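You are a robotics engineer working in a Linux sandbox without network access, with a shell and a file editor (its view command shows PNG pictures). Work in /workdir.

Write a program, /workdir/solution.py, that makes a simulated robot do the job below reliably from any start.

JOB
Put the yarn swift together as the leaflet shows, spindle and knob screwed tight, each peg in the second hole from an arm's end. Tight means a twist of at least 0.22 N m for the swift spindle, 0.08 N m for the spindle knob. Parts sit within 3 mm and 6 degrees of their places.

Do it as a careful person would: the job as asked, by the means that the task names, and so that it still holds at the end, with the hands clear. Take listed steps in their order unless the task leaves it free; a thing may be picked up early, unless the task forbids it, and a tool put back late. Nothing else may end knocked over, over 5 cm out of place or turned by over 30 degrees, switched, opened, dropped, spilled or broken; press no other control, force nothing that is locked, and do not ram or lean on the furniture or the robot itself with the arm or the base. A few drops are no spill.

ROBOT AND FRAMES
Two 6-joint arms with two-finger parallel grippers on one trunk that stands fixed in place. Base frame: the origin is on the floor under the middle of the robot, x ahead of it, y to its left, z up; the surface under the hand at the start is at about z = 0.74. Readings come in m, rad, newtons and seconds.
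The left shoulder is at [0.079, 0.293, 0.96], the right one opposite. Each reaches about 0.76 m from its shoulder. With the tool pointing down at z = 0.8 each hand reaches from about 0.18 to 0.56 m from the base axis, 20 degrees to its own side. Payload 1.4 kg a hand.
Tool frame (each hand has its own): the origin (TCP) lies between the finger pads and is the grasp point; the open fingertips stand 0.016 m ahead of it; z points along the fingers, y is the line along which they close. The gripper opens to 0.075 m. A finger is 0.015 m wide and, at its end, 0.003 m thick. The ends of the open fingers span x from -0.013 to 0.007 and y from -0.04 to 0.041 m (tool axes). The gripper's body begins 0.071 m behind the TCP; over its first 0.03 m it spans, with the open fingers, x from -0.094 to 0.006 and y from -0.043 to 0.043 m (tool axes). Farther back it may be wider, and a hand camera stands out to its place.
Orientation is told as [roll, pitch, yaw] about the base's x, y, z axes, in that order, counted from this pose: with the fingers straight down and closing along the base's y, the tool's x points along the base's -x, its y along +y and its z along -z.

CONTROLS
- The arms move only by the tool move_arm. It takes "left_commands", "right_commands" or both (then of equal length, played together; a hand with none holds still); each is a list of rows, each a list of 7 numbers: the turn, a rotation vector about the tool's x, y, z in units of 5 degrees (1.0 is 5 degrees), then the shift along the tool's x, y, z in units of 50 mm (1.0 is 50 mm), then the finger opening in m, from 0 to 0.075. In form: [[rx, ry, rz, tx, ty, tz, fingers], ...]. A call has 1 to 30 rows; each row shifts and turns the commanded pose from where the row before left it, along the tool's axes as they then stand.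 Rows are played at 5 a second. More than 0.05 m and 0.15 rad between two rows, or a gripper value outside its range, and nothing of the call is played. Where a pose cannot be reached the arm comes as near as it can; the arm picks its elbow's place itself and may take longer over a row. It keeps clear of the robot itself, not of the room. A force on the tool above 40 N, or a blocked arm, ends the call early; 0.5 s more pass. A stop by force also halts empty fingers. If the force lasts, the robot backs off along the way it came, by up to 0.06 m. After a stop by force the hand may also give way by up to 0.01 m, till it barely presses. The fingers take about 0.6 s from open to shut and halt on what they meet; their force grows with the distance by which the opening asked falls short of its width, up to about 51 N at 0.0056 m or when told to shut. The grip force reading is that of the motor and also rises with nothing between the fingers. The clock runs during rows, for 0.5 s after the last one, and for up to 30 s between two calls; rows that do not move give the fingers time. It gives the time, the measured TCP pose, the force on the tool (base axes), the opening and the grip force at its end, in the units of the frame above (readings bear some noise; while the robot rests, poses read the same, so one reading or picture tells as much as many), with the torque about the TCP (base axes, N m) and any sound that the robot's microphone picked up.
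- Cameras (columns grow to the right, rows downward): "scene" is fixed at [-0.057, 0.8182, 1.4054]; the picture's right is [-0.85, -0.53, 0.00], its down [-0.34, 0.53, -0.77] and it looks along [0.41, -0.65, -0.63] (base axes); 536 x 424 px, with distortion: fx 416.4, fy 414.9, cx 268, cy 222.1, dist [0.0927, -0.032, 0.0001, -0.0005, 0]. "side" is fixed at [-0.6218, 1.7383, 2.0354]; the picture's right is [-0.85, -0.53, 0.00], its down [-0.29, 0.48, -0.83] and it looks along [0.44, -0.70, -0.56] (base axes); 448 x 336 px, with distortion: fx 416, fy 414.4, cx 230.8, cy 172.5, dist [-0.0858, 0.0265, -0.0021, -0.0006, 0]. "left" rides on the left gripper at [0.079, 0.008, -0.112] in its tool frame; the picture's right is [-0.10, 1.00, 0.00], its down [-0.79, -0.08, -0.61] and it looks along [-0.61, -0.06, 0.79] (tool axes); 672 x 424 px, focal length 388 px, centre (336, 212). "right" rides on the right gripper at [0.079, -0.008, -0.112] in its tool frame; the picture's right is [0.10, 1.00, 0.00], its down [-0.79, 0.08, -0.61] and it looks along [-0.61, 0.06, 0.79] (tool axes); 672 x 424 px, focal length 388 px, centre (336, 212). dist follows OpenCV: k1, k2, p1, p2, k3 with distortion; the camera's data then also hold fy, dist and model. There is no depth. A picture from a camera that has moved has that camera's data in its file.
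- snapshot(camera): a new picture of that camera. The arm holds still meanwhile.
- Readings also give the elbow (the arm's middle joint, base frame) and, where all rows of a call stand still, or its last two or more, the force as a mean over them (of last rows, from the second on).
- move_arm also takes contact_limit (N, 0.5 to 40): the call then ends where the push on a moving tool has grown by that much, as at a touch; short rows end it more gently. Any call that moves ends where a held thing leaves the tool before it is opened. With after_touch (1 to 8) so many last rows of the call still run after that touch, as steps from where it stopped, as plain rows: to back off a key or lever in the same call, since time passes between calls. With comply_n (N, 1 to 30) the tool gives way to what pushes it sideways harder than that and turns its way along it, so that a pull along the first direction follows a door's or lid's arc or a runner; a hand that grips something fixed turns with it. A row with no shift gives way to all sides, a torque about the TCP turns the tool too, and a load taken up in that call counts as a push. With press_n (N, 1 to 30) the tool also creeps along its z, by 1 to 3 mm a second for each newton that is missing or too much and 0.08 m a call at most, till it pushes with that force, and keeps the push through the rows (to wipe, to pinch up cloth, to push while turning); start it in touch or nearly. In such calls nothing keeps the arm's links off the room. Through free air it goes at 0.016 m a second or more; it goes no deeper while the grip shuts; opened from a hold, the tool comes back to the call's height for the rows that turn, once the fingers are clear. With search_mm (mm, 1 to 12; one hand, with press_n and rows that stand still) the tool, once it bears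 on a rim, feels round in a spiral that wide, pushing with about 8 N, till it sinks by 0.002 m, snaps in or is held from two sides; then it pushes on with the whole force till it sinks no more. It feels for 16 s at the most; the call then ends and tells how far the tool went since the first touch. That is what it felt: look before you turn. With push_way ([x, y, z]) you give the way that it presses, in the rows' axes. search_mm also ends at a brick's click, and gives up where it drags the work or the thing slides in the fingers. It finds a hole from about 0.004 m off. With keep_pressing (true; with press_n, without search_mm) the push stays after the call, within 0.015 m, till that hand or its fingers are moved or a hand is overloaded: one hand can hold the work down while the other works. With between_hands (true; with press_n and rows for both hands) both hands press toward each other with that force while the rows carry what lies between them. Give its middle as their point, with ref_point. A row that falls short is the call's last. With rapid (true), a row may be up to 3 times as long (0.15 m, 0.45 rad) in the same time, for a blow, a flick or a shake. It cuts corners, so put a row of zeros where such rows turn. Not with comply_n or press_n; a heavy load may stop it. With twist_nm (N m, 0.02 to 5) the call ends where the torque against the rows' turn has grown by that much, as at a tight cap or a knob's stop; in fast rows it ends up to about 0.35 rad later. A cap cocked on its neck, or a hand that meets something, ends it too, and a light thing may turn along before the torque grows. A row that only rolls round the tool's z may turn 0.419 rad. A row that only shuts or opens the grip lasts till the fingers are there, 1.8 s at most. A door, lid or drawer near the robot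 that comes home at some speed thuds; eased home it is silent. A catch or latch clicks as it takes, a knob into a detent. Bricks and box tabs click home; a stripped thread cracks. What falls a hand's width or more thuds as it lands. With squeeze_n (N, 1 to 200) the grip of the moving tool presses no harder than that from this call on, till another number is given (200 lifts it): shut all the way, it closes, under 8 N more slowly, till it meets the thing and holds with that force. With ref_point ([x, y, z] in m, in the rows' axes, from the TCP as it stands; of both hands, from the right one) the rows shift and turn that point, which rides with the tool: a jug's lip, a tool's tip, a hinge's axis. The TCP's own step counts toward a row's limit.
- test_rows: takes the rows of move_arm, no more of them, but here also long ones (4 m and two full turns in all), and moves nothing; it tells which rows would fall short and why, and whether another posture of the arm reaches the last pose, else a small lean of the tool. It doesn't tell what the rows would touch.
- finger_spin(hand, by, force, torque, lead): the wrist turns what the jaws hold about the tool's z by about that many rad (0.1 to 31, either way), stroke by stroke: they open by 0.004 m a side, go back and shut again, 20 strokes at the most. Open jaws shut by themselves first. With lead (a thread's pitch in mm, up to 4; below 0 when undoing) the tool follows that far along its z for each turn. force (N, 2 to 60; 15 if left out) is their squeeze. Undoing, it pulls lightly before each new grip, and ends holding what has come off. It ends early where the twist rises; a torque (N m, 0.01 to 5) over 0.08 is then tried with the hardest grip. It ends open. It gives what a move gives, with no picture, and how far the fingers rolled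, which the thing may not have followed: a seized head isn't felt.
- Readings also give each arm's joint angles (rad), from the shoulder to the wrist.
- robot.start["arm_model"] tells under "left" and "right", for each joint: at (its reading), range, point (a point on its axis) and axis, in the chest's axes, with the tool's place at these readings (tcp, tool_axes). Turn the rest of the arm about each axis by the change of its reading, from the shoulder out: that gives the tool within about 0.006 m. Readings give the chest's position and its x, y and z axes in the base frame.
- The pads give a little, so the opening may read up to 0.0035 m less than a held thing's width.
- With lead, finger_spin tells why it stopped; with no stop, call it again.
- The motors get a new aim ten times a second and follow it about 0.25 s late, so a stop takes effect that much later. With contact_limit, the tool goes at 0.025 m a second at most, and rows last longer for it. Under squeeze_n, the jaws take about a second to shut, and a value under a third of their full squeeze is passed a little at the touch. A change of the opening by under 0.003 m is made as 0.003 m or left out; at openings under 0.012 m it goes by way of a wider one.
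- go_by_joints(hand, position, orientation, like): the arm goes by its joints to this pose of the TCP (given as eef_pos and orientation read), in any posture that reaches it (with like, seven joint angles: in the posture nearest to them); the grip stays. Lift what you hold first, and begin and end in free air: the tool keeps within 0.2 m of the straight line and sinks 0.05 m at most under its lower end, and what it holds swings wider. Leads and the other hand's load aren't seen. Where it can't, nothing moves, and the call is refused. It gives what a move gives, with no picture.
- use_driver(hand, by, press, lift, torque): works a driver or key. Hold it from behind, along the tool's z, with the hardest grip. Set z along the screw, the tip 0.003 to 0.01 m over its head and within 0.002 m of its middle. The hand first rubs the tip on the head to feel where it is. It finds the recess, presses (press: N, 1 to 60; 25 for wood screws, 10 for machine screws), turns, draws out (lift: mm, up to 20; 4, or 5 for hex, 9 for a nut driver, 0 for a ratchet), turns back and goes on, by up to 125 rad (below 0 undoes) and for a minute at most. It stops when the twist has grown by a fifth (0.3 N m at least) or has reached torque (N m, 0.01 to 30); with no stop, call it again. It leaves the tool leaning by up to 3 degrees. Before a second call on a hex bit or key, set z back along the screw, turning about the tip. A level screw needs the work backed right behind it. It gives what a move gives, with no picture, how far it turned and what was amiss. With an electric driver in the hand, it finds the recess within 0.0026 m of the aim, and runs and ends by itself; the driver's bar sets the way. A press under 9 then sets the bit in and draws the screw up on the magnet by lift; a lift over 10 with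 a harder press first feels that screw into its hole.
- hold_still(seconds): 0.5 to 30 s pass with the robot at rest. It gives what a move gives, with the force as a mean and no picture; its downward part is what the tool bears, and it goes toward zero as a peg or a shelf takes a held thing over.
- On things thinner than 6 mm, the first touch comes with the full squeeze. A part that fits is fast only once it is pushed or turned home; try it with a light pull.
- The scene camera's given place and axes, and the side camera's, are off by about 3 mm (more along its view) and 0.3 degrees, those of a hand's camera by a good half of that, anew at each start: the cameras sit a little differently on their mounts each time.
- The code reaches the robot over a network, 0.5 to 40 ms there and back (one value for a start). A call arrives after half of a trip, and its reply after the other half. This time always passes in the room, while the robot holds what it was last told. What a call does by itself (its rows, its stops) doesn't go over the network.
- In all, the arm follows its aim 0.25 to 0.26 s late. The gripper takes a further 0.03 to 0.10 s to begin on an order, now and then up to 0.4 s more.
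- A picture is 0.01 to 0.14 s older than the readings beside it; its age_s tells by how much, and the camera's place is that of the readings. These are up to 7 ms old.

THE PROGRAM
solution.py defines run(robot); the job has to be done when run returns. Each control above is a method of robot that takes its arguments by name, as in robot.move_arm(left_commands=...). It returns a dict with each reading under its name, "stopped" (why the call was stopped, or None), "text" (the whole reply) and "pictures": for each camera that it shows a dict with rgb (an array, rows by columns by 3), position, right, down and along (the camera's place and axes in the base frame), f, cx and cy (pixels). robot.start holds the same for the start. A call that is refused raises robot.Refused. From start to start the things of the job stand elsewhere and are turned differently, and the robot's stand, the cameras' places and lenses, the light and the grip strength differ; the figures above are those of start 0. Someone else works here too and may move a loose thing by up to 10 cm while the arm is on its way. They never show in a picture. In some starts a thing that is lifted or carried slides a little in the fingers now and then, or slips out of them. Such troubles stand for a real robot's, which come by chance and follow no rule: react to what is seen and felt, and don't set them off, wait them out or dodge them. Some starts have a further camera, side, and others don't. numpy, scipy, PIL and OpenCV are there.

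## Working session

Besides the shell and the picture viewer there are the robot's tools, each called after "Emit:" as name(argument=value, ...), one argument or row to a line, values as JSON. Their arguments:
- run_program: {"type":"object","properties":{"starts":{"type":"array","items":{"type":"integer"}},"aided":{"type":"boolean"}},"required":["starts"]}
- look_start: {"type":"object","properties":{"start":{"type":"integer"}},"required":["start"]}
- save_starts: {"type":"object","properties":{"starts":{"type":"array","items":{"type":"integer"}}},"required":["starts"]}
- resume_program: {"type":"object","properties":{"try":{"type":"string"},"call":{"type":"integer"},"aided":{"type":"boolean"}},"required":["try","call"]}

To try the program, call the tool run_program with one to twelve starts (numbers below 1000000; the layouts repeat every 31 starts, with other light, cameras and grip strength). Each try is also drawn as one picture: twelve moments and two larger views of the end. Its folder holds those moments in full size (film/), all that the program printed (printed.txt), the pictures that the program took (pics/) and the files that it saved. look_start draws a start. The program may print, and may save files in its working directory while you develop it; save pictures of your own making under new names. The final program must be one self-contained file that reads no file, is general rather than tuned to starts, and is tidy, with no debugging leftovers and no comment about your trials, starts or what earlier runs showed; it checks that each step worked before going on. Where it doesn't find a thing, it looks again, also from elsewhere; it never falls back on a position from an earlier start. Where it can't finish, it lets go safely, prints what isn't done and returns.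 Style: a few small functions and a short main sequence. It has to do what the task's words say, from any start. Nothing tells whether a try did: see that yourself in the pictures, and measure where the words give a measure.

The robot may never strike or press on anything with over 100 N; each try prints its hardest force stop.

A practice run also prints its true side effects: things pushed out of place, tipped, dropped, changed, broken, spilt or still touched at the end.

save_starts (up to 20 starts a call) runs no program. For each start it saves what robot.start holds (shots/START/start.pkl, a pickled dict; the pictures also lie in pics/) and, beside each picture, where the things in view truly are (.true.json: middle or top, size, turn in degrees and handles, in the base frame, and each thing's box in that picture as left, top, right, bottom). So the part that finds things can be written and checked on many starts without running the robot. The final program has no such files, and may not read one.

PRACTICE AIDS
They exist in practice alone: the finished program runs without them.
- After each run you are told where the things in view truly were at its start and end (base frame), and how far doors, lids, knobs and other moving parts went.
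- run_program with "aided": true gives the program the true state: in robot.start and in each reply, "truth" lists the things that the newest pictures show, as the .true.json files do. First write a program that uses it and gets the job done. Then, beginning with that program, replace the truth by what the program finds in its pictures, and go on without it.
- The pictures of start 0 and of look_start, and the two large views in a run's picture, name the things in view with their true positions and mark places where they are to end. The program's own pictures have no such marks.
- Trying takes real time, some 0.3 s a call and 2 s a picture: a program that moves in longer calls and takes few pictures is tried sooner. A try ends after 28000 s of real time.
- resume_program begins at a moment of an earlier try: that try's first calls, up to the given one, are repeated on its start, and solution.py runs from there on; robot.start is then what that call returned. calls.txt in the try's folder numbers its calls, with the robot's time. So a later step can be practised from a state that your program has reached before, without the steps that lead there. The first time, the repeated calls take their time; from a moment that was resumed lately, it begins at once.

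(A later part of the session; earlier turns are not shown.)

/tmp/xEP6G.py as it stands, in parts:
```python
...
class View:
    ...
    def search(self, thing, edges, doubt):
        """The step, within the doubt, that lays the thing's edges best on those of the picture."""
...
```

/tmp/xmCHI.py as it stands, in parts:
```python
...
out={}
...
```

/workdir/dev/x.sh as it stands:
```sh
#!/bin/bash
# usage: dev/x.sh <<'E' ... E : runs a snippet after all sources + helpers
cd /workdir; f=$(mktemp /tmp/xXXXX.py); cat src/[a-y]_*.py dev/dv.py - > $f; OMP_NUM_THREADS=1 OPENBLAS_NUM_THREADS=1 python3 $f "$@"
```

Emit:
run_program(
  starts=[0,1,2,4,6,7,9,10,12,14,15,17],
  aided=true,
)

```text
start 0: the program ran to its end; ended at 422 s after 280 calls; force stops 0; side effects: none; picture: runs/023_start0/film.png
truly, at the start (base frame, m): lower swift foot middle [0.457, 0.128, 0.752], turned -178.0 degrees; upper swift foot middle [0.398, 0.408, 0.752], turned 114.0 degrees; bearing ring middle [0.365, 0.224, 0.745], turned 70.0 degrees; swift arm middle [0.223, 0.357, 0.748], turned 88.0 degrees; swift arm middle [0.238, -0.128, 0.748], turned -103.0 degrees; yarn peg middle [0.376, -0.072, 0.805], turned -92.0 degrees; yarn peg middle [0.432, -0.074, 0.805], turned -92.0 degrees; yarn peg middle [0.374, -0.127, 0.805], turned -92.0 degrees; yarn peg middle [0.429, -0.129, 0.805], turned -92.0 degrees; swift spindle middle [0.435, -0.005, 0.795], turned -92.0 degrees; spindle knob middle [0.522, 0.011, 0.751], turned -37.0 degrees; peg block middle [0.404, -0.058, 0.755], turned -92.0 degrees; leaflet middle [0.734, 0.13, 0.873], turned -90.0 degrees
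truly, at the end (base frame, m): lower swift foot middle [0.402, 0.199, 0.752], turned 179.0 degrees; upper swift foot middle [0.403, 0.199, 0.752], turned 90.0 degrees; bearing ring middle [0.402, 0.199, 0.801], turned -81.0 degrees; swift arm middle [0.403, 0.199, 0.814], turned -91.0 degrees; swift arm middle [0.403, 0.2, 0.814], turned -1.0 degrees; yarn peg middle [0.375, -0.072, 0.805], turned -91.0 degrees; yarn peg middle [0.431, -0.074, 0.805], turned -91.0 degrees; yarn peg middle [0.374, -0.127, 0.805], turned -91.0 degrees; yarn peg middle [0.429, -0.128, 0.805], turned -91.0 degrees; swift spindle middle [0.402, 0.199, 0.789], turned -22.0 degrees; spindle knob middle [0.522, 0.011, 0.751], turned -37.0 degrees; red t-shirt middle [0.395, -0.72, 0.742], its own corners (two of the hem, then the upper outer ends) [[0.177, -0.587, 0.742], [0.204, -0.887, 0.743], [0.516, -0.94, 0.743], [0.475, -0.481, 0.743]], the middle of its top edge [0.574, -0.704, 0.742], 100% lying open
the lower foot is not where it was; trying again
the knob can't be brought to its place; trying again
the knob can't be brought to its place; trying again
the knob can't be brought to its place; trying again
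the knob can't be brought to its place; trying again
the knob can't be brought to its place; trying again
the knob can't be brought to its place; trying again
the knob can't be brought to its place; trying again
Not done: putting the knob on, tightening the knob, setting peg 1, setting peg 2, setting peg 3, setting peg 4, squaring the arms up

start 1: the program ran to its end; ended at 547 s after 278 calls; force stops 0; side effects: none; picture: runs/023_start1/film.png
truly, at the start (base frame, m): lower swift foot middle [0.4, 0.068, 0.752], turned -93.0 degrees; upper swift foot middle [0.505, 0.306, 0.752], turned -74.0 degrees; bearing ring middle [0.403, -0.183, 0.745], turned 141.0 degrees; swift arm middle [0.291, 0.282, 0.748], turned 104.0 degrees; swift arm middle [0.282, -0.192, 0.748], turned -83.0 degrees; yarn peg middle [0.541, -0.192, 0.805], turned -114.0 degrees; yarn peg middle [0.592, -0.214, 0.805], turned -114.0 degrees; yarn peg middle [0.519, -0.242, 0.805], turned -114.0 degrees; yarn peg middle [0.57, -0.265, 0.805], turned -114.0 degrees; swift spindle middle [0.556, 0.043, 0.757], turned 18.0 degrees; spindle knob middle [0.587, -0.043, 0.751], turned -170.0 degrees; red t-shirt middle [0.445, -0.77, 0.742], its own corners (two of the hem, then the upper outer ends) [[0.227, -0.637, 0.742], [0.254, -0.937, 0.743], [0.566, -0.99, 0.743], [0.525, -0.531, 0.743]], the middle of its top edge [0.624, -0.754, 0.742], 100% lying open
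truly, at the end (base frame, m): lower swift foot middle [0.382, 0.135, 0.752], turned -73.0 degrees; upper swift foot middle [0.382, 0.135, 0.752], turned 17.0 degrees; bearing ring middle [0.403, -0.183, 0.745], turned 141.0 degrees; swift arm middle [0.44, 0.499, 0.748], turned -170.0 degrees; swift arm middle [0.282, -0.192, 0.748], turned -83.0 degrees; yarn peg middle [0.541, -0.192, 0.805], turned -114.0 degrees; yarn peg middle [0.592, -0.214, 0.805], turned -114.0 degrees; yarn peg middle [0.519, -0.242, 0.805], turned -114.0 degrees; yarn peg middle [0.57, -0.265, 0.805], turned -114.0 degrees; swift spindle middle [0.256, 0.233, 0.757], turned -128.0 degrees; spindle knob middle [0.587, -0.043, 0.751], turned -170.0 degrees; red t-shirt middle [0.445, -0.77, 0.742], its own corners (two of the hem, then the upper outer ends) [[0.227, -0.637, 0.742], [0.254, -0.937, 0.743], [0.566, -0.99, 0.743], [0.525, -0.531, 0.743]], the middle of its top edge [0.624, -0.754, 0.742], 100% lying open
the lower foot is not where it was; trying again
the lower foot is not where it was; trying again
the lower foot is not where it was; trying again
the spindle does not go in; trying again
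the lower foot is not where it was; trying again
the lower foot is not where it was; trying again
the lower foot is not where it was; trying again
the lower foot is not where it was; trying again
the lower foot is not where it was; trying again
the lower foot is not where it was; trying again
Not done: setting the spindle in, tightening the spindle, putting the ring on, putting the lower arm on, putting the upper arm on, putting the knob on, tightening the knob, setting peg 1, setting peg 2, setting peg 3, setting peg 4, squaring the arms up

start 2: the program ran to its end; ended at 62 s after 15 calls; force stops 0; side effects: none; picture: runs/023_start2/film.png
truly, at the start (base frame, m): lower swift foot middle [0.402, 0.175, 0.752], turned 2.0 degrees; upper swift foot middle [0.457, 0.398, 0.752], turned 44.0 degrees; bearing ring middle [0.65, -0.178, 0.745], turned -158.0 degrees; swift arm middle [0.217, 0.422, 0.748], turned -97.0 degrees; swift arm middle [0.219, -0.081, 0.748], turned -94.0 degrees; yarn peg middle [0.393, -0.133, 0.805], turned -120.0 degrees; yarn peg middle [0.441, -0.161, 0.805], turned -120.0 degrees; yarn peg middle [0.365, -0.18, 0.805], turned -120.0 degrees; yarn peg middle [0.413, -0.208, 0.805], turned -120.0 degrees; swift spindle middle [0.551, 0.083, 0.757], turned 163.0 degrees; spindle knob middle [0.442, 0.089, 0.751], turned -119.0 degrees; peg block middle [0.425, -0.134, 0.755], turned -120.0 degrees
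truly, at the end (base frame, m): lower swift foot middle [0.402, 0.175, 0.752], turned 2.0 degrees; upper swift foot middle [0.457, 0.398, 0.752], turned 44.0 degrees; bearing ring middle [0.65, -0.178, 0.745], turned -158.0 degrees; swift arm middle [0.217, 0.422, 0.748], turned -97.0 degrees; swift arm middle [0.219, -0.081, 0.748], turned -94.0 degrees; yarn peg middle [0.393, -0.133, 0.805], turned -120.0 degrees; yarn peg middle [0.441, -0.161, 0.805], turned -120.0 degrees; yarn peg middle [0.365, -0.18, 0.805], turned -120.0 degrees; yarn peg middle [0.413, -0.208, 0.805], turned -120.0 degrees; swift spindle middle [0.551, 0.083, 0.757], turned 163.0 degrees; spindle knob middle [0.442, 0.089, 0.751], turned -119.0 degrees; red t-shirt middle [0.395, -0.67, 0.742], its own corners (two of the hem, then the upper outer ends) [[0.177, -0.537, 0.742], [0.204, -0.837, 0.743], [0.516, -0.89, 0.743], [0.475, -0.431, 0.743]], the middle of its top edge [0.574, -0.654, 0.742], 100% lying open
the knob can't be cleared away; trying again
the knob can't be cleared away; trying again
the knob can't be cleared away; trying again
the knob can't be cleared away; trying again
the knob can't be cleared away; trying again
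the knob can't be cleared away; trying again
the knob can't be cleared away; trying again
Not done: laying the lower foot, crossing the feet, setting the spindle in, tightening the spindle, putting the ring on, putting the lower arm on, putting the upper arm on, putting the knob on, tightening the knob, setting peg 1, setting peg 2, setting peg 3, setting peg 4, squaring the arms up

start 4: the program crashed; ended at 1077 s after 711 calls; force stops 0; side effects: none; picture: runs/023_start4/film.png
truly, at the start (base frame, m): lower swift foot middle [0.528, 0.171, 0.752], turned 28.0 degrees; upper swift foot middle [0.522, 0.358, 0.752], turned -4.0 degrees; bearing ring middle [0.658, -0.151, 0.745], turned -104.0 degrees; swift arm middle [0.284, 0.308, 0.748], turned -85.0 degrees; swift arm middle [0.32, -0.138, 0.748], turned -82.0 degrees; yarn peg middle [0.463, -0.199, 0.805], turned -87.0 degrees; yarn peg middle [0.519, -0.196, 0.805], turned -87.0 degrees; yarn peg middle [0.466, -0.254, 0.805], turned -87.0 degrees; yarn peg middle [0.522, -0.251, 0.805], turned -87.0 degrees; swift spindle middle [0.55, -0.071, 0.757], turned 166.0 degrees; spindle knob middle [0.499, 0.009, 0.751], turned 29.0 degrees; red t-shirt middle [0.445, -0.72, 0.742], its own corners (two of the hem, then the upper outer ends) [[0.227, -0.587, 0.742], [0.254, -0.887, 0.743], [0.566, -0.94, 0.743], [0.525, -0.481, 0.743]], the middle of its top edge [0.624, -0.704, 0.742], 100% lying open; peg block middle [0.491, -0.182, 0.755], turned -87.0 degrees
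truly, at the end (base frame, m): lower swift foot middle [0.433, 0.244, 0.752], turned -32.0 degrees; upper swift foot middle [0.433, 0.244, 0.752], turned 59.0 degrees; bearing ring middle [0.434, 0.244, 0.801], turned -84.0 degrees; swift arm middle [0.434, 0.244, 0.814], turned -119.0 degrees; swift arm middle [0.433, 0.244, 0.814], turned -29.0 degrees; yarn peg middle [0.502, 0.366, 0.857], turned 15.0 degrees; yarn peg middle [0.555, 0.175, 0.857], turned -85.0 degrees; yarn peg middle [0.312, 0.313, 0.857], turned -76.0 degrees; yarn peg middle [0.365, 0.122, 0.857], turned -29.0 degrees; swift spindle middle [0.433, 0.244, 0.789], turned -134.0 degrees; spindle knob middle [0.433, 0.244, 0.835], turned 133.0 degrees; red t-shirt middle [0.445, -0.72, 0.742], its own corners (two of the hem, then the upper outer ends) [[0.227, -0.587, 0.742], [0.254, -0.887, 0.743], [0.566, -0.94, 0.743], [0.525, -0.481, 0.743]], the middle of its top edge [0.624, -0.704, 0.742], 100% lying open
the lower foot is not where it was; trying again
the lower foot is not where it was; trying again
the lower foot is not where it was; trying again
the lower foot is not where it was; trying again
the lower foot is not where it was; trying again
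the lower arm is not where it was; trying again
the peg does not sit as it should; trying again
the peg does not sit as it should; trying again
Traceback (most recent call last):
  File "solution.py", line 1894, in run
    persist(bench, *to_do[0][1:])
    ~~~~~~~^^^^^^^^^^^^^^^^^^^^^^
  File "solution.py", line 1852, in persist
    return step(bench, *details)
  File "solution.py", line 1813, in set_peg
    _, _, angle, peg, hole = min(plans)
                             ~~~^^^^^^^
ValueError: min() iterable argument is empty

start 6: the program ran to its end; ended at 852 s after 600 calls; force stops 0; side effects: none; picture: runs/023_start6/film.png
truly, at the start (base frame, m): lower swift foot middle [0.506, 0.175, 0.752], turned -1.0 degrees; upper swift foot middle [0.502, 0.45, 0.752], turned 135.0 degrees; bearing ring middle [0.238, 0.278, 0.745], turned -24.0 degrees; swift arm middle [0.327, 0.327, 0.748], turned -88.0 degrees; swift arm middle [0.269, -0.122, 0.748], turned -89.0 degrees; yarn peg middle [0.497, -0.222, 0.805], turned -63.0 degrees; yarn peg middle [0.547, -0.197, 0.805], turned -63.0 degrees; yarn peg middle [0.522, -0.271, 0.805], turned -63.0 degrees; yarn peg middle [0.572, -0.246, 0.805], turned -63.0 degrees; swift spindle middle [0.495, -0.076, 0.757], turned -12.0 degrees; spindle knob middle [0.544, -0.025, 0.751], turned 13.0 degrees; red t-shirt middle [0.445, -0.719, 0.742], its own corners (two of the hem, then the upper outer ends) [[0.228, -0.587, 0.742], [0.254, -0.887, 0.743], [0.566, -0.94, 0.743], [0.526, -0.481, 0.743]], the middle of its top edge [0.625, -0.704, 0.742], 100% lying open; peg block middle [0.516, -0.196, 0.755], turned -63.0 degrees
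truly, at the end (base frame, m): lower swift foot middle [0.404, 0.107, 0.752], turned -18.0 degrees; upper swift foot middle [0.404, 0.107, 0.752], turned 72.0 degrees; bearing ring middle [0.404, 0.107, 0.801], turned -104.0 degrees; swift arm middle [0.404, 0.107, 0.814], turned 72.0 degrees; swift arm middle [0.404, 0.107, 0.814], turned -18.0 degrees; yarn peg middle [0.271, 0.15, 0.857], turned 14.0 degrees; yarn peg middle [0.538, 0.064, 0.857], turned -7.0 degrees; yarn peg middle [0.362, -0.026, 0.857], turned -33.0 degrees; yarn peg middle [0.447, 0.24, 0.857], turned -47.0 degrees; swift spindle middle [0.404, 0.107, 0.789], turned 53.0 degrees; spindle knob middle [0.404, 0.107, 0.835], turned 83.0 degrees; red t-shirt middle [0.445, -0.719, 0.742], its own corners (two of the hem, then the upper outer ends) [[0.228, -0.587, 0.742], [0.254, -0.887, 0.743], [0.566, -0.94, 0.743], [0.526, -0.481, 0.743]], the middle of its top edge [0.625, -0.704, 0.742], 100% lying open
the lower foot is not where it was; trying again
the upper arm does not go in; trying again
The yarn swift is together.

start 7: the program ran to its end; ended at 108 s after 62 calls; force stops 0; side effects: swift spindle is still touched; picture: runs/023_start7/film.png
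truly, at the start (base frame, m): lower swift foot middle [0.386, 0.078, 0.752], turned -5.0 degrees; upper swift foot middle [0.471, 0.327, 0.752], turned 145.0 degrees; bearing ring middle [0.353, -0.047, 0.745], turned -10.0 degrees; swift arm middle [0.239, 0.34, 0.748], turned -82.0 degrees; swift arm middle [0.251, -0.18, 0.748], turned -98.0 degrees; yarn peg middle [0.443, -0.252, 0.805], turned -65.0 degrees; yarn peg middle [0.494, -0.228, 0.805], turned -65.0 degrees; yarn peg middle [0.467, -0.302, 0.805], turned -65.0 degrees; yarn peg middle [0.517, -0.278, 0.805], turned -65.0 degrees; swift spindle middle [0.498, -0.083, 0.757], turned -15.0 degrees; spindle knob middle [0.565, -0.011, 0.751], turned -7.0 degrees; red t-shirt middle [0.395, -0.77, 0.742], its own corners (two of the hem, then the upper outer ends) [[0.177, -0.637, 0.742], [0.204, -0.937, 0.743], [0.516, -0.99, 0.743], [0.475, -0.531, 0.743]], the middle of its top edge [0.574, -0.754, 0.742], 100% lying open; peg block middle [0.462, -0.227, 0.755], turned -65.0 degrees; leaflet middle [0.718, 0.019, 0.873], turned -88.0 degrees
truly, at the end (base frame, m): lower swift foot middle [0.408, 0.125, 0.752], turned 15.0 degrees; upper swift foot middle [0.408, 0.125, 0.752], turned 105.0 degrees; bearing ring middle [0.353, -0.047, 0.745], turned -10.0 degrees; swift arm middle [0.239, 0.34, 0.748], turned -82.0 degrees; swift arm middle [0.251, -0.18, 0.748], turned -98.0 degrees; yarn peg middle [0.443, -0.252, 0.805], turned -65.0 degrees; yarn peg middle [0.494, -0.228, 0.805], turned -65.0 degrees; yarn peg middle [0.467, -0.302, 0.805], turned -65.0 degrees; yarn peg middle [0.517, -0.278, 0.805], turned -65.0 degrees; swift spindle middle [0.479, -0.101, 0.934], turned 11.0 degrees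; spindle knob middle [0.565, -0.011, 0.751], turned -7.0 degrees; peg block middle [0.462, -0.227, 0.755], turned -65.0 degrees; leaflet middle [0.718, 0.019, 0.873], turned -88.0 degrees
the spindle can't be brought to its place as it is held; trying again
there is no place to set the spindle down; trying again
there is no place to set the spindle down; trying again
there is no place to set the spindle down; trying again
there is no place to set the spindle down; trying again
there is no place to set the spindle down; trying again
there is no place to set the spindle down; trying again
Not done: setting the spindle in, tightening the spindle, putting the ring on, putting the lower arm on, putting the upper arm on, putting the knob on, tightening the knob, setting peg 1, setting peg 2, setting peg 3, setting peg 4, squaring the arms up
there is no place to set the spindle down; trying again
there is no place to set the spindle down; trying again
there is no place to set the spindle down; trying again
there is no place to set the spindle down; trying again
there is no place to set the spindle down; trying again
there is no place to set the spindle down; trying again
there is no place to set the spindle down; trying again
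The hands could not be put away.

start 9: the program ran to its end; ended at 765 s after 555 calls; force stops 0; side effects: none; picture: runs/023_start9/film.png
truly, at the start (base frame, m): lower swift foot middle [0.393, 0.268, 0.752], turned 0.0 degrees; upper swift foot middle [0.447, 0.545, 0.752], turned -105.0 degrees; bearing ring middle [0.34, -0.11, 0.745], turned -61.0 degrees; swift arm middle [0.259, 0.524, 0.748], turned 70.0 degrees; swift arm middle [0.261, 0.011, 0.748], turned -87.0 degrees; yarn peg middle [0.464, -0.044, 0.805], turned -80.0 degrees; yarn peg middle [0.519, -0.034, 0.805], turned -80.0 degrees; yarn peg middle [0.473, -0.098, 0.805], turned -80.0 degrees; yarn peg middle [0.529, -0.088, 0.805], turned -80.0 degrees; swift spindle middle [0.471, 0.131, 0.757], turned 28.0 degrees; spindle knob middle [0.507, 0.21, 0.751], turned 6.0 degrees; red t-shirt middle [0.395, -0.57, 0.742], its own corners (two of the hem, then the upper outer ends) [[0.177, -0.437, 0.742], [0.204, -0.737, 0.743], [0.516, -0.79, 0.743], [0.475, -0.331, 0.743]], the middle of its top edge [0.574, -0.554, 0.742], 100% lying open; peg block middle [0.489, -0.024, 0.755], turned -80.0 degrees; leaflet middle [0.7, 0.315, 0.873], turned -94.0 degrees
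truly, at the end (base frame, m): lower swift foot middle [0.368, 0.299, 0.752], turned -3.0 degrees; upper swift foot middle [0.368, 0.299, 0.752], turned -93.0 degrees; bearing ring middle [0.369, 0.299, 0.801], turned -63.0 degrees; swift arm middle [0.368, 0.298, 0.814], turned 87.0 degrees; swift arm middle [0.368, 0.298, 0.814], turned -3.0 degrees; yarn peg middle [0.464, -0.044, 0.805], turned -80.0 degrees; yarn peg middle [0.519, -0.034, 0.805], turned -80.0 degrees; yarn peg middle [0.473, -0.098, 0.805], turned -80.0 degrees; yarn peg middle [0.529, -0.088, 0.805], turned -80.0 degrees; swift spindle middle [0.368, 0.299, 0.789], turned 24.0 degrees; spindle knob middle [0.507, 0.21, 0.751], turned 6.0 degrees; red t-shirt middle [0.395, -0.57, 0.742], its own corners (two of the hem, then the upper outer ends) [[0.177, -0.437, 0.742], [0.204, -0.737, 0.743], [0.516, -0.79, 0.743], [0.475, -0.331, 0.743]], the middle of its top edge [0.574, -0.554, 0.742], 100% lying open
the spindle is not where it was; trying again
the spindle is not where it was; trying again
the lower arm does not go in; trying again
the lower arm does not go in; trying again
the lower arm does not go in; trying again
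the knob can't be brought to its place; trying again
the knob can't be brought to its place; trying again
the knob can't be brought to its place; trying again
the knob can't be brought to its place; trying again
the knob can't be brought to its place; trying again
the knob can't be brought to its place; trying again
the knob can't be brought to its place; trying again
Not done: putting the knob on, tightening the knob, setting peg 1, setting peg 2, setting peg 3, setting peg 4, squaring the arms up

start 10: the program ran to its end; ended at 1603 s after 1094 calls; force stops 0; side effects: none; picture: runs/023_start10/film.png
truly, at the start (base frame, m): lower swift foot middle [0.406, 0.128, 0.752], turned -2.0 degrees; upper swift foot middle [0.485, 0.336, 0.752], turned -148.0 degrees; bearing ring middle [0.22, 0.023, 0.745], turned -139.0 degrees; swift arm middle [0.261, 0.4, 0.748], turned 82.0 degrees; swift arm middle [0.334, -0.166, 0.748], turned -100.0 degrees; yarn peg middle [0.446, -0.192, 0.805], turned -82.0 degrees; yarn peg middle [0.501, -0.184, 0.805], turned -82.0 degrees; yarn peg middle [0.454, -0.246, 0.805], turned -82.0 degrees; yarn peg middle [0.509, -0.238, 0.805], turned -82.0 degrees; swift spindle middle [0.551, 0.017, 0.757], turned 57.0 degrees; spindle knob middle [0.47, -0.008, 0.751], turned -151.0 degrees; red t-shirt middle [0.395, -0.72, 0.742], its own corners (two of the hem, then the upper outer ends) [[0.177, -0.587, 0.742], [0.204, -0.887, 0.743], [0.516, -0.94, 0.743], [0.475, -0.481, 0.743]], the middle of its top edge [0.574, -0.704, 0.742], 100% lying open; peg block middle [0.472, -0.173, 0.755], turned -82.0 degrees; leaflet middle [0.734, 0.13, 0.873], turned -90.0 degrees
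truly, at the end (base frame, m): lower swift foot middle [0.419, 0.176, 0.752], turned 43.0 degrees; upper swift foot middle [0.419, 0.176, 0.752], turned 134.0 degrees; bearing ring middle [0.419, 0.176, 0.801], turned 141.0 degrees; swift arm middle [0.419, 0.175, 0.814], turned 168.0 degrees; swift arm middle [0.419, 0.175, 0.814], turned 78.0 degrees; yarn peg middle [0.498, -0.232, 0.805], turned -87.0 degrees; yarn peg middle [0.554, -0.225, 0.805], turned -84.0 degrees; yarn peg middle [0.391, 0.038, 0.857], turned -12.0 degrees; yarn peg middle [0.282, 0.205, 0.857], turned -23.0 degrees; swift spindle middle [0.419, 0.176, 0.789], turned 79.0 degrees; spindle knob middle [0.419, 0.176, 0.836], turned 97.0 degrees; red t-shirt middle [0.395, -0.72, 0.742], its own corners (two of the hem, then the upper outer ends) [[0.177, -0.587, 0.742], [0.204, -0.887, 0.743], [0.516, -0.94, 0.743], [0.475, -0.481, 0.743]], the middle of its top edge [0.574, -0.704, 0.742], 100% lying open
the lower foot is not where it was; trying again
the lower foot is not where it was; trying again
the lower foot is not where it was; trying again
the lower foot is not where it was; trying again
the fingers have not closed on the ring; trying again
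the ring is not where it was; trying again
the lower arm does not go in; trying again
the lower arm does not go in; trying again
the lower arm does not go in; trying again
the lower arm does not go in; trying again
the lower arm does not go in; trying again
the lower arm does not go in; trying again
the fingers have not closed on the peg; trying again
the peg is not where it was; trying again
the left arm was stopped: it fell short; trying again
the peg is nowhere to be seen; trying again
the peg is not where it was; trying again
the peg is not where it was; trying again
the peg can't be brought to its place; trying again
Not done: setting peg 3, setting peg 4, squaring the arms up

start 12: the program ran to its end; ended at 262 s after 121 calls; force stops 0; side effects: swift spindle is still touched; picture: runs/023_start12/film.png
truly, at the start (base frame, m): lower swift foot middle [0.405, 0.13, 0.752], turned 0.0 degrees; upper swift foot middle [0.4, 0.428, 0.752], turned -93.0 degrees; bearing ring middle [0.464, 0.215, 0.745], turned -78.0 degrees; swift arm middle [0.234, 0.397, 0.748], turned -82.0 degrees; swift arm middle [0.312, -0.153, 0.748], turned -101.0 degrees; yarn peg middle [0.465, -0.157, 0.805], turned -90.0 degrees; yarn peg middle [0.521, -0.157, 0.805], turned -90.0 degrees; yarn peg middle [0.465, -0.212, 0.805], turned -90.0 degrees; yarn peg middle [0.521, -0.212, 0.805], turned -90.0 degrees; swift spindle middle [0.54, 0.077, 0.757], turned -95.0 degrees; spindle knob middle [0.475, -0.01, 0.751], turned -78.0 degrees; red t-shirt middle [0.395, -0.719, 0.742], its own corners (two of the hem, then the upper outer ends) [[0.178, -0.587, 0.742], [0.204, -0.887, 0.743], [0.516, -0.94, 0.743], [0.476, -0.481, 0.743]], the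 middle of its top edge [0.575, -0.704, 0.742], 100% lying open
truly, at the end (base frame, m): lower swift foot middle [0.399, 0.164, 0.752], turned 16.0 degrees; upper swift foot middle [0.399, 0.164, 0.752], turned 106.0 degrees; bearing ring middle [0.461, 0.284, 0.745], turned -52.0 degrees; swift arm middle [0.234, 0.397, 0.748], turned -82.0 degrees; swift arm middle [0.312, -0.153, 0.748], turned -101.0 degrees; yarn peg middle [0.465, -0.157, 0.805], turned -90.0 degrees; yarn peg middle [0.521, -0.157, 0.805], turned -90.0 degrees; yarn peg middle [0.465, -0.212, 0.805], turned -90.0 degrees; yarn peg middle [0.521, -0.212, 0.805], turned -90.0 degrees; swift spindle middle [0.48, 0.091, 0.93], turned -162.0 degrees; spindle knob middle [0.271, 0.01, 0.752], turned -97.0 degrees; leaflet middle [0.698, 0.097, 0.873], turned -95.0 degrees; peg block middle [0.492, -0.142, 0.755], turned -90.0 degrees; red t-shirt middle [0.395, -0.719, 0.742], its own corners (two of the hem, then the upper outer ends) [[0.178, -0.587, 0.742], [0.204, -0.887, 0.743], [0.516, -0.94, 0.743], [0.476, -0.481, 0.743]], the middle of its top edge [0.575, -0.704, 0.742], 100% lying open
the knob is not where it was; trying again
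the spindle is not where it was; trying again
the spindle can't be brought to its place as it is held; trying again
there is no place to set the spindle down; trying again
there is no place to set the spindle down; trying again
there is no place to set the spindle down; trying again
there is no place to set the spindle down; trying again
there is no place to set the spindle down; trying again
Not done: setting the spindle in, tightening the spindle, putting the ring on, putting the lower arm on, putting the upper arm on, putting the knob on, tightening the knob, setting peg 1, setting peg 2, setting peg 3, setting peg 4, squaring the arms up
there is no place to set the spindle down; trying again
there is no place to set the spindle down; trying again
there is no place to set the spindle down; trying again
there is no place to set the spindle down; trying again
there is no place to set the spindle down; trying again
there is no place to set the spindle down; trying again
there is no place to set the spindle down; trying again
The hands could not be put away.

start 14: the program ran to its end; ended at 544 s after 401 calls; force stops 0; side effects: none; picture: runs/023_start14/film.png
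truly, at the start (base frame, m): lower swift foot middle [0.489, 0.229, 0.752], turned 96.0 degrees; upper swift foot middle [0.369, 0.254, 0.752], turned -90.0 degrees; bearing ring middle [0.573, -0.101, 0.745], turned -175.0 degrees; swift arm middle [0.304, 0.247, 0.748], turned -92.0 degrees; swift arm middle [0.216, -0.074, 0.748], turned -90.0 degrees; yarn peg middle [0.383, -0.19, 0.805], turned -114.0 degrees; yarn peg middle [0.434, -0.213, 0.805], turned -114.0 degrees; yarn peg middle [0.36, -0.24, 0.805], turned -114.0 degrees; yarn peg middle [0.411, -0.263, 0.805], turned -114.0 degrees; swift spindle middle [0.525, -0.122, 0.757], turned -61.0 degrees; spindle knob middle [0.449, -0.012, 0.751], turned 46.0 degrees; peg block middle [0.414, -0.188, 0.755], turned -114.0 degrees; leaflet middle [0.724, 0.067, 0.873], turned -88.0 degrees
truly, at the end (base frame, m): lower swift foot middle [0.426, 0.252, 0.752], turned 86.0 degrees; upper swift foot middle [0.426, 0.252, 0.752], turned -4.0 degrees; bearing ring middle [0.426, 0.252, 0.801], turned -88.0 degrees; swift arm middle [0.426, 0.252, 0.814], turned -5.0 degrees; swift arm middle [0.216, -0.074, 0.748], turned -90.0 degrees; yarn peg middle [0.383, -0.19, 0.805], turned -114.0 degrees; yarn peg middle [0.434, -0.213, 0.805], turned -114.0 degrees; yarn peg middle [0.36, -0.24, 0.805], turned -114.0 degrees; yarn peg middle [0.411, -0.263, 0.805], turned -114.0 degrees; swift spindle middle [0.426, 0.252, 0.789], turned -145.0 degrees; spindle knob middle [0.449, -0.012, 0.751], turned 46.0 degrees; red t-shirt middle [0.395, -0.769, 0.742], its own corners (two of the hem, then the upper outer ends) [[0.178, -0.637, 0.742], [0.204, -0.937, 0.743], [0.516, -0.99, 0.743], [0.476, -0.531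, 0.743]], the middle of its top edge [0.575, -0.754, 0.742], 100% lying open
the ring does not go in; trying again
the left arm was stopped: it fell short; trying again
the left arm was stopped: it fell short; trying again
the left arm was stopped: it fell short; trying again
the left arm was stopped: it fell short; trying again
the left arm was stopped: it fell short; trying again
the left arm was stopped: it fell short; trying again
the left arm was stopped: it fell short; trying again
Not done: putting the upper arm on, putting the knob on, tightening the knob, setting peg 1, setting peg 2, setting peg 3, setting peg 4, squaring the arms up

start 15: the program ran to its end; ended at 744 s after 565 calls; force stops 0; side effects: none; picture: runs/023_start15/film.png
truly, at the start (base frame, m): lower swift foot middle [0.465, 0.299, 0.752], turned 7.0 degrees; upper swift foot middle [0.467, 0.553, 0.752], turned 91.0 degrees; bearing ring middle [0.416, 0.149, 0.745], turned 109.0 degrees; swift arm middle [0.324, 0.544, 0.748], turned 115.0 degrees; swift arm middle [0.332, 0.035, 0.748], turned -92.0 degrees; yarn peg middle [0.46, -0.044, 0.805], turned -97.0 degrees; yarn peg middle [0.515, -0.051, 0.805], turned -97.0 degrees; yarn peg middle [0.453, -0.099, 0.805], turned -97.0 degrees; yarn peg middle [0.508, -0.106, 0.805], turned -97.0 degrees; swift spindle middle [0.524, 0.018, 0.795], turned -97.0 degrees; spindle knob middle [0.576, 0.153, 0.751], turned 23.0 degrees; red t-shirt middle [0.445, -0.57, 0.742], its own corners (two of the hem, then the upper outer ends) [[0.227, -0.437, 0.742], [0.254, -0.737, 0.743], [0.566, -0.79, 0.743], [0.525, -0.331, 0.743]], the middle of its top edge [0.624, -0.554, 0.742], 100% lying open; peg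 block middle [0.489, -0.033, 0.755], turned -97.0 degrees; leaflet middle [0.773, 0.36, 0.873], turned -92.0 degrees
truly, at the end (base frame, m): lower swift foot middle [0.441, 0.284, 0.752], turned -17.0 degrees; upper swift foot middle [0.441, 0.284, 0.752], turned 74.0 degrees; bearing ring middle [0.441, 0.284, 0.801], turned 91.0 degrees; swift arm middle [0.441, 0.284, 0.814], turned 71.0 degrees; swift arm middle [0.441, 0.284, 0.814], turned -18.0 degrees; yarn peg middle [0.487, 0.416, 0.857], turned 13.0 degrees; yarn peg middle [0.574, 0.24, 0.857], turned -78.0 degrees; yarn peg middle [0.396, 0.152, 0.857], turned -16.0 degrees; yarn peg middle [0.308, 0.328, 0.857], turned -94.0 degrees; swift spindle middle [0.441, 0.284, 0.789], turned -43.0 degrees; spindle knob middle [0.441, 0.284, 0.835], turned 127.0 degrees; red t-shirt middle [0.445, -0.57, 0.742], its own corners (two of the hem, then the upper outer ends) [[0.227, -0.437, 0.742], [0.254, -0.737, 0.743], [0.566, -0.79, 0.743], [0.525, -0.331, 0.743]], the middle of its top edge [0.624, -0.554, 0.742], 100% lying open
the lower foot is not where it was; trying again
The yarn swift is together.

start 17: the program ran to its end; ended at 452 s after 232 calls; force stops 0; side effects: none; picture: runs/023_start17/film.png
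truly, at the start (base frame, m): lower swift foot middle [0.332, 0.231, 0.752], turned -1.0 degrees; upper swift foot middle [0.481, 0.509, 0.752], turned 179.0 degrees; bearing ring middle [0.566, 0.32, 0.745], turned 154.0 degrees; swift arm middle [0.225, 0.497, 0.748], turned -99.0 degrees; swift arm middle [0.241, -0.016, 0.748], turned -76.0 degrees; yarn peg middle [0.383, -0.028, 0.805], turned -117.0 degrees; yarn peg middle [0.433, -0.054, 0.805], turned -117.0 degrees; yarn peg middle [0.358, -0.077, 0.805], turned -117.0 degrees; yarn peg middle [0.408, -0.103, 0.805], turned -117.0 degrees; swift spindle middle [0.465, 0.009, 0.795], turned -117.0 degrees; spindle knob middle [0.554, 0.142, 0.751], turned -9.0 degrees; red t-shirt middle [0.395, -0.619, 0.742], its own corners (two of the hem, then the upper outer ends) [[0.178, -0.487, 0.742], [0.204, -0.787, 0.743], [0.516, -0.84, 0.743], [0.476, -0.381, 0.743]], the middle of its top edge [0.574, -0.604, 0.742], 100% lying open; peg block middle [0.415, -0.027, 0.755], turned -117.0 degrees; leaflet middle [0.734, 0.23, 0.873], turned -90.0 degrees
truly, at the end (base frame, m): lower swift foot middle [0.332, 0.231, 0.752], turned -1.0 degrees; upper swift foot middle [0.481, 0.509, 0.752], turned 179.0 degrees; bearing ring middle [0.566, 0.32, 0.745], turned 154.0 degrees; swift arm middle [0.225, 0.497, 0.748], turned -99.0 degrees; swift arm middle [0.241, -0.016, 0.748], turned -76.0 degrees; yarn peg middle [0.383, -0.028, 0.805], turned -117.0 degrees; yarn peg middle [0.433, -0.054, 0.805], turned -117.0 degrees; yarn peg middle [0.358, -0.077, 0.805], turned -117.0 degrees; yarn peg middle [0.408, -0.103, 0.805], turned -117.0 degrees; swift spindle middle [0.465, 0.009, 0.795], turned -117.0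 degrees; spindle knob middle [0.554, 0.142, 0.751], turned -9.0 degrees; red t-shirt middle [0.395, -0.619, 0.742], its own corners (two of the hem, then the upper outer ends) [[0.178, -0.487, 0.742], [0.204, -0.787, 0.743], [0.516, -0.84, 0.743], [0.476, -0.381, 0.743]], the middle of its top edge [0.574, -0.604, 0.742], 100% lying open
the lower foot is not where it was; trying again
the lower foot is not where it was; trying again
the lower foot is not where it was; trying again
the lower foot is not where it was; trying again
the lower foot is not where it was; trying again
the lower foot is not where it was; trying again
the lower foot is not where it was; trying again
Not done: laying the lower foot, crossing the feet, setting the spindle in, tightening the spindle, putting the ring on, putting the lower arm on, putting the upper arm on, putting the knob on, tightening the knob, setting peg 1, setting peg 2, setting peg 3, setting peg 4, squaring the arms up
```

```bash
cd /workdir; cat > dev/st.py <<'E'
import sys,re,glob
# compact story of a run
for d in sorted(glob.glob('/workdir/runs/%s*/'%sys.argv[1]),key=lambda d:int(d[:-1].split('start')[1])):
    if len(sys.argv)>2 and not any(d.endswith('start%s/'%s) for s in sys.argv[2:]): continue
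    L=0; t=0; out=[]; lasttr=None
    for l in open(d+'log.txt'):
        l=re.sub(r' +',' ',l).replace('[ ','[').replace(' ]',']').strip()
        m=re.match(r'look (\d+)',l)
        if m: L=int(m[1]); continue
        m=re.match(r'#\d+ ([\d.]+)s',l)
        if m: t=float(m[1])
        if l.startswith('>> peck'): out.append('.')
        elif l.startswith('>> feel'): out[-1]='f'
        elif l.startswith('>> home'): out.append('H')
        elif l.startswith('>> lap1'): out.append('X')
        elif l.startswith('PLAN relay'): out.append('R')
        elif l.startswith('>> turn '): out.append('T')
        elif re.match(r'== checkpoint (survey|step)',l): out.append(' %s@%d/L%d|'%(l.split()[2].replace('step','s'),t,L))
        elif l.startswith('TROUBLE'):
            x=' '.join(l.split()[3:])[:34]
            out.append(' <L%d %s>'%(L,x if x!=lasttr else '"')); lasttr=x
        if re.search(r'heard|left the tool',l): out.append(' !!L%d %s '%(L,' '.join(re.findall(r'(?:heard|left the tool)[^|]{0,20}',l))))
    print('#',d.split('start')[1][:-1],''.join(out))
E
python3 dev/st.py 023
```

```text
# 0  survey@48/L9|R s1@85/L19|X s2@107/L26| <L30 lower foot is not where it was>f...H s3@163/L39| s4@278/L52|f....H s5@326/L64|f..H s6@368/L74|f....HH s7@406/L87|R <L87 knob can't be brought to its place>R <L87 ">R <L87 ">R <L87 ">R <L87 ">R <L87 ">R <L87 ">
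# 1  survey@38/L7|R s1@79/L17|X <L23 lower foot is not where it was>X <L27 ">X <L31 ">X s2@195/L36|Rf..........f..........f.......... <L83 spindle does not go in>f....... <L93 lower foot is not where it was> <L96 "> <L98 "> <L101 "> <L104 "> <L107 ">
# 2  survey@36/L5|R <L5 knob can't be cleared away>R <L5 ">R <L5 ">R <L5 ">R <L5 ">R <L5 ">R <L5 ">
# 4  survey@35/L5| s1@52/L10|X <L16 lower foot is not where it was>X <L20 ">X <L24 ">X <L28 ">X <L32 ">X s2@227/L37|f....H s3@266/L49| s4@380/L61|f.........HH s5@442/L79|f..........f...H s6@511/L103|f........ <L118 lower arm is not where it was>f..........f..........H s7@661/L147|f......H s8@711/L161| s9@823/L172|f....H s10@871/L184|f.H <L193 peg does not sit as it should>f..........f..........f....H <L231 ">f..........f....H s11@1077/L256|
# 6  survey@43/L8|R s1@81/L18|X <L24 lower foot is not where it was>X s2@144/L29|Rf......H s3@243/L48| s4@354/L61|f....H s5@389/L73|f..H s6@422/L83|f..........f..........f.......... <L125 upper arm does not go in>f.H s7@551/L131|f.H s8@582/L140| s9@693/L152|f......HH s10@742/L167|f..H s11@770/L177|f.HH.H s12@802/L189|f...H s13@832/L200| s14@846/L201|
# 7  survey@37/L6| s1@54/L11|X s2@76/L18|R <L21 spindle can't be brought to its pl> <L21 is no place to set the spindle dow> <L21 "> <L21 "> <L21 "> <L21 "> <L21 "> <L21 "> <L21 "> <L21 "> <L21 "> <L21 "> <L21 "> <L21 ">
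# 9  survey@87/L12| s1@105/L17|XX s2@136/L27|R <L33 spindle is not where it was> <L36 ">f.H s3@227/L46| s4@338/L58|f..........f..H s5@402/L81|f..........f..........f.......... <L123 lower arm does not go in>f..........f..........f.......... <L162 ">f..........f..........f.......... <L201 ">f....H s6@715/L210|f.HH s7@751/L220|R <L220 knob can't be brought to its place>R <L220 ">R <L220 ">R <L220 ">R <L220 ">R <L220 ">R <L220 ">
# 10  survey@42/L6| s1@59/L11|X s2@81/L18|f..H <L28 lower foot is not where it was> <L30 "> <L32 ">. <L36 ">f..HH...HH..HH..HH.f.HH.HH s3@298/L68| s4@416/L80| <L82 fingers have not closed on the rin> <L83 ring is not where it was>f..H s5@464/L94|f..........f..........f.......... <L136 lower arm does not go in>f..........f..........f.......... <L175 ">f..........f..........f.......... <L214 ">f..........f..........f.......... <L253 ">f..........f..........f.......... <L292 ">f..........f..........f.......... <L331 ">f..H s6@1057/L338|f...HH s7@1100/L350|f.H s8@1140/L359| s9@1258/L370|f..H s10@1298/L380|f.H s11@1323/L389| <L391 fingers have not closed on the peg> <L392 peg is not where it was> <L392 left arm was stopped: it fell shor> <L415 peg is nowhere to be seen> <L426 peg is not where it was> <L428 ">R <L431 peg can't be brought to its place>
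# 12  survey@108/L13|RR <L19 knob is not where it was>R s1@180/L30|X s2@207/L37|R <L38 spindle is not where it was>R <L42 spindle can't be brought to its pl> <L42 is no place to set the spindle dow> <L42 "> <L42 "> <L42 "> <L42 "> <L42 "> <L42 "> <L42 "> <L42 "> <L42 "> <L42 "> <L42 ">
# 14  survey@39/L5|R s1@82/L15|X s2@103/L22|Rf..H s3@171/L33| s4@298/L45|f..........f..........f.......... <L87 ring does not go in>f..........f...H s5@458/L108|f..HH s6@488/L119| <L121 left arm was stopped: it fell shor> <L122 "> <L124 "> <L126 "> <L127 "> <L129 "> <L131 ">
# 15  survey@34/L6|R s1@71/L16|X <L22 lower foot is not where it was>X s2@125/L27|f.H s3@150/L36| s4@266/L49|f..H s5@297/L59|f..HH s6@329/L70|f..HH s7@368/L81|f..H s8@400/L91| s9@505/L102|f.........H s10@552/L119|f..........H s11@605/L137|f...H s12@632/L148|f.......H s13@677/L163|TTTTT s14@739/L181|
# 17  survey@32/L6| <L7 lower foot is not where it was> <L23 "> <L39 "> <L55 "> <L71 "> <L87 "> <L103 ">
```

```bash
cd /workdir; cat dev/show.sh; sed -n '/checkpoint step1/,/^ look 21/p' runs/023_start4/log.txt | grep -v '^   #' | cut -c1-220; dev/show.sh 023_start4 "14 15 16 19" 1 2
```

```text
#!/bin/bash
# usage: dev/show.sh RUN "i j k" [scale] [cols] [crop l t r b (upright picture)] : overlays of looks -> m.png ; RAW=1 for no overlay
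cd /workdir; dev/x.sh "$@" <<'F'
L=[];f=open(sorted(glob.glob('runs/%s*'%sys.argv[1]))[0]+'/looks.pkl','rb')
while True:
    try: L.append(pickle.load(f))
    except EOFError: break
sc=float(sys.argv[3]) if len(sys.argv)>3 else 1; ims=[]
for i in map(int,sys.argv[2].split()):
    l=L[i]; v=View(dict(l['pic'],rgb=cv2.imdecode(l['pic']['png'],1)),Thing('c',local=l['cam']))
    th=[Thing(n,shape_of(n),T) for n,T in l['things'] if shape_of(n)]+[Thing('h',gripper(round(o*500)*2),T) for T,o in l['hands']]
    v0=v.rgb
    if os.environ.get('RAW'): v.rgb=cv2.imdecode(l['pic']['png'],1) if 'dist' not in l['pic'] else v.rgb; th=[]
    im=draw(v,th,sc,float(os.environ.get('GAMMA',0.85)))
    if l['side'] in('left','right'): im=im[::-1,::-1]
    if len(sys.argv)>5: a,b,c,d=[int(int(x)*sc) for x in sys.argv[5:9]]; im=im[b:d,a:c]
    im=np.ascontiguousarray(im); cv2.putText(im,'%d #%d'%(i,l['n']),(3,16),0,0.55,(0,255,255),1); ims.append(im)
mont(ims,'m.png',int(sys.argv[4]) if len(sys.argv)>4 else 2)
F
== checkpoint step1 call 27 t 53
PLAN upper foot 1.5 left [0.   0.3  0.05 0.04 0.  ]
 look 11 left Ufoot(-0,1,-1|0.1) Lfoot
 look 12 left Ufoot(0,1,-0|0.1)
 look 13 left Ufoot
 look 14 left Lfoot Ufoot
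 look 15 left Lfoot(0,1,1|0.1) Ufoot
>> lap1 [ -0.7  -3.8 -12.7]
 look 16 left Lfoot! Ufoot Lfoot!
TROUBLE mount the lower foot is not where it was
== checkpoint trouble_43 call 43 t 71
 look 17 right Larm(-1,-0,-0|0.2)
   found lower foot [0.446, 0.222, 0.752] 
 look 18 left Lfoot(1,1,0|0.1) Ufoot
 look 19 left Lfoot Ufoot
>> lap1 [  1.   -6.6 -12. ]
 look 20 left Lfoot! Ufoot Lfoot!
TROUBLE mount the lower foot is not where it was
== checkpoint trouble_55 call 55 t 102
 look 21 right Larm(2,0,1|0.3)
== checkpoint step10 call 553 t 871
>> peg 2.2 0
PLAN peg 2.2 left [5.5  0.75 0.   0.02 0.  ]
 look 185 left peg(-1,1,-2|0.3) peg peg block
 look 186 left peg(0,1,0|0.0) block peg peg
 look 187 left peg peg peg(1,-2,2|0.7) block
 look 188 left peg Larm
 look 189 left peg Larm
>> peck peg [0 6] [-0.6  7.6 -5.1] [-0.2 -0.1 -0.1]
 look 190 left peg Larm(-1,0,-1|1.0)
>> feel [-0.   5.9 -1.8]
>> peck peg [0. 0.] [-1.3  0.5 -4.7] [-0.1 -0.3  0.1]
 look 191 left peg Larm(1,0,0|1.0)
>>   then [-2.4 -0.3 -6.4]
 look 192 left Larm(0,-1,-1|1.3) peg
>> home [ -0.3  -0.2 -13.4] -14.0
 look 193 left peg(-0,0,4|0.2) Larm.
>> peg left off [0.  0.1 3.2] tilt [0.1 0.1]  true [0.505, 0.364, 0.857] y14 est-true [-4.5  2.7 -0.5]
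TROUBLE set_peg the peg does not sit as it should
== checkpoint trouble_577 call 577 t 910
>> peg 2.7 0
PLAN peg 2.7 left [5.5  0.9  0.   0.02 0.  ]
 look 194 left peg peg block.
 look 195 left peg peg block
 look 196 left peg peg block
 look 197 left block(0,-0,1|0.1) peg peg Uarm.
 look 198 left block peg peg Uarm(-0,-0,0|0.6)
>> peck peg [0 6] [-3.5  2.4 -6.3] [ 0.4 -0.8  0.1]
 look 199 left block(1,0,-1|0.1) peg Uarm(-1,0,-1|2.4) peg
>> feel [-2.5  2.2  1.2]
>> peck peg [0. 0.] [-0.2  1.3 -1.4] [-0.2  0.3  0.3]
 look 200 left block(-2,-0,0|0.2) peg peg Uarm(-0,0,0|0.7)
>>   then [ 0.   3.3 -0.4]
>> peck peg [0. 0.] [-0.3  1.  -1.3] [-0.2  0.3 -0. ]
 look 201 left block peg peg Uarm
>>   then [-0.4  1.3 -0.4]
>> peck peg [ 0.  -0.2] [ 1.2  0.9 -1. ] [-0.3  0.6 -0.1]
 look 202 left block peg peg Uarm
>>   then [ 1.1  0.8 -0.4]
>> peck peg [ 0.  -0.2] [-2.  -1.6 -4.2] [ 0.3 -0.4 -0. ]
 look 203 left block(-0,-0,1|0.1) peg Uarm(2,-3,2|3.6) peg
>>   then [ -6.   -0.7 -13. ]
>> peck peg [ 0.  -0.2] [-3.1 -4.2 -5.4] [ 0.6 -0.7  0.1]
 look 204 left block(-1,0,-1|0.1) peg Uarm(-1,0,-1|1.8) peg
>>   then [-1.5 -3.   0.4]
>> peck peg [ 0.  -0.2] [ 1.8  0.7 -2.5] [-0.1  0.3 -0.2]
 look 205 left block(1,0,-0|0.2) peg peg Uarm(-1,1,-0|0.8)
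>>   then [ 2.7 -0.1 -0.1]
>> peck peg [-0.2 -0.2] [ 3.   1.2 -0.3] [-0.4  0.7  0.1]
 look 206 left block peg peg Uarm
>>   then [3.1 1.7 0.2]
>> peck peg [-0.2 -0.2] [1.4 1.5 0. ] [-0.3  0.4 -0.1]
 look 207 left block peg peg Uarm
>>   then [1.3 1.5 0.4]
>> peck peg [-0.2 -0.2] [0.3 1.6 0.9] [-0.4  0.5 -0. ]
 look 208 left block peg peg Uarm
>>   then [0.2 1.1 0.8]
>> peck peg [-0.2 -0.2] [-0.8  0.9  0.3] [-0.2  0.1  0.2]
 look 209 left block peg peg Uarm
>>   then [-0.7  1.3  0.8]
 look 210 left block peg peg Uarm(1,-1,2|3.0)
== checkpoint step11 call 711 t 1077
```

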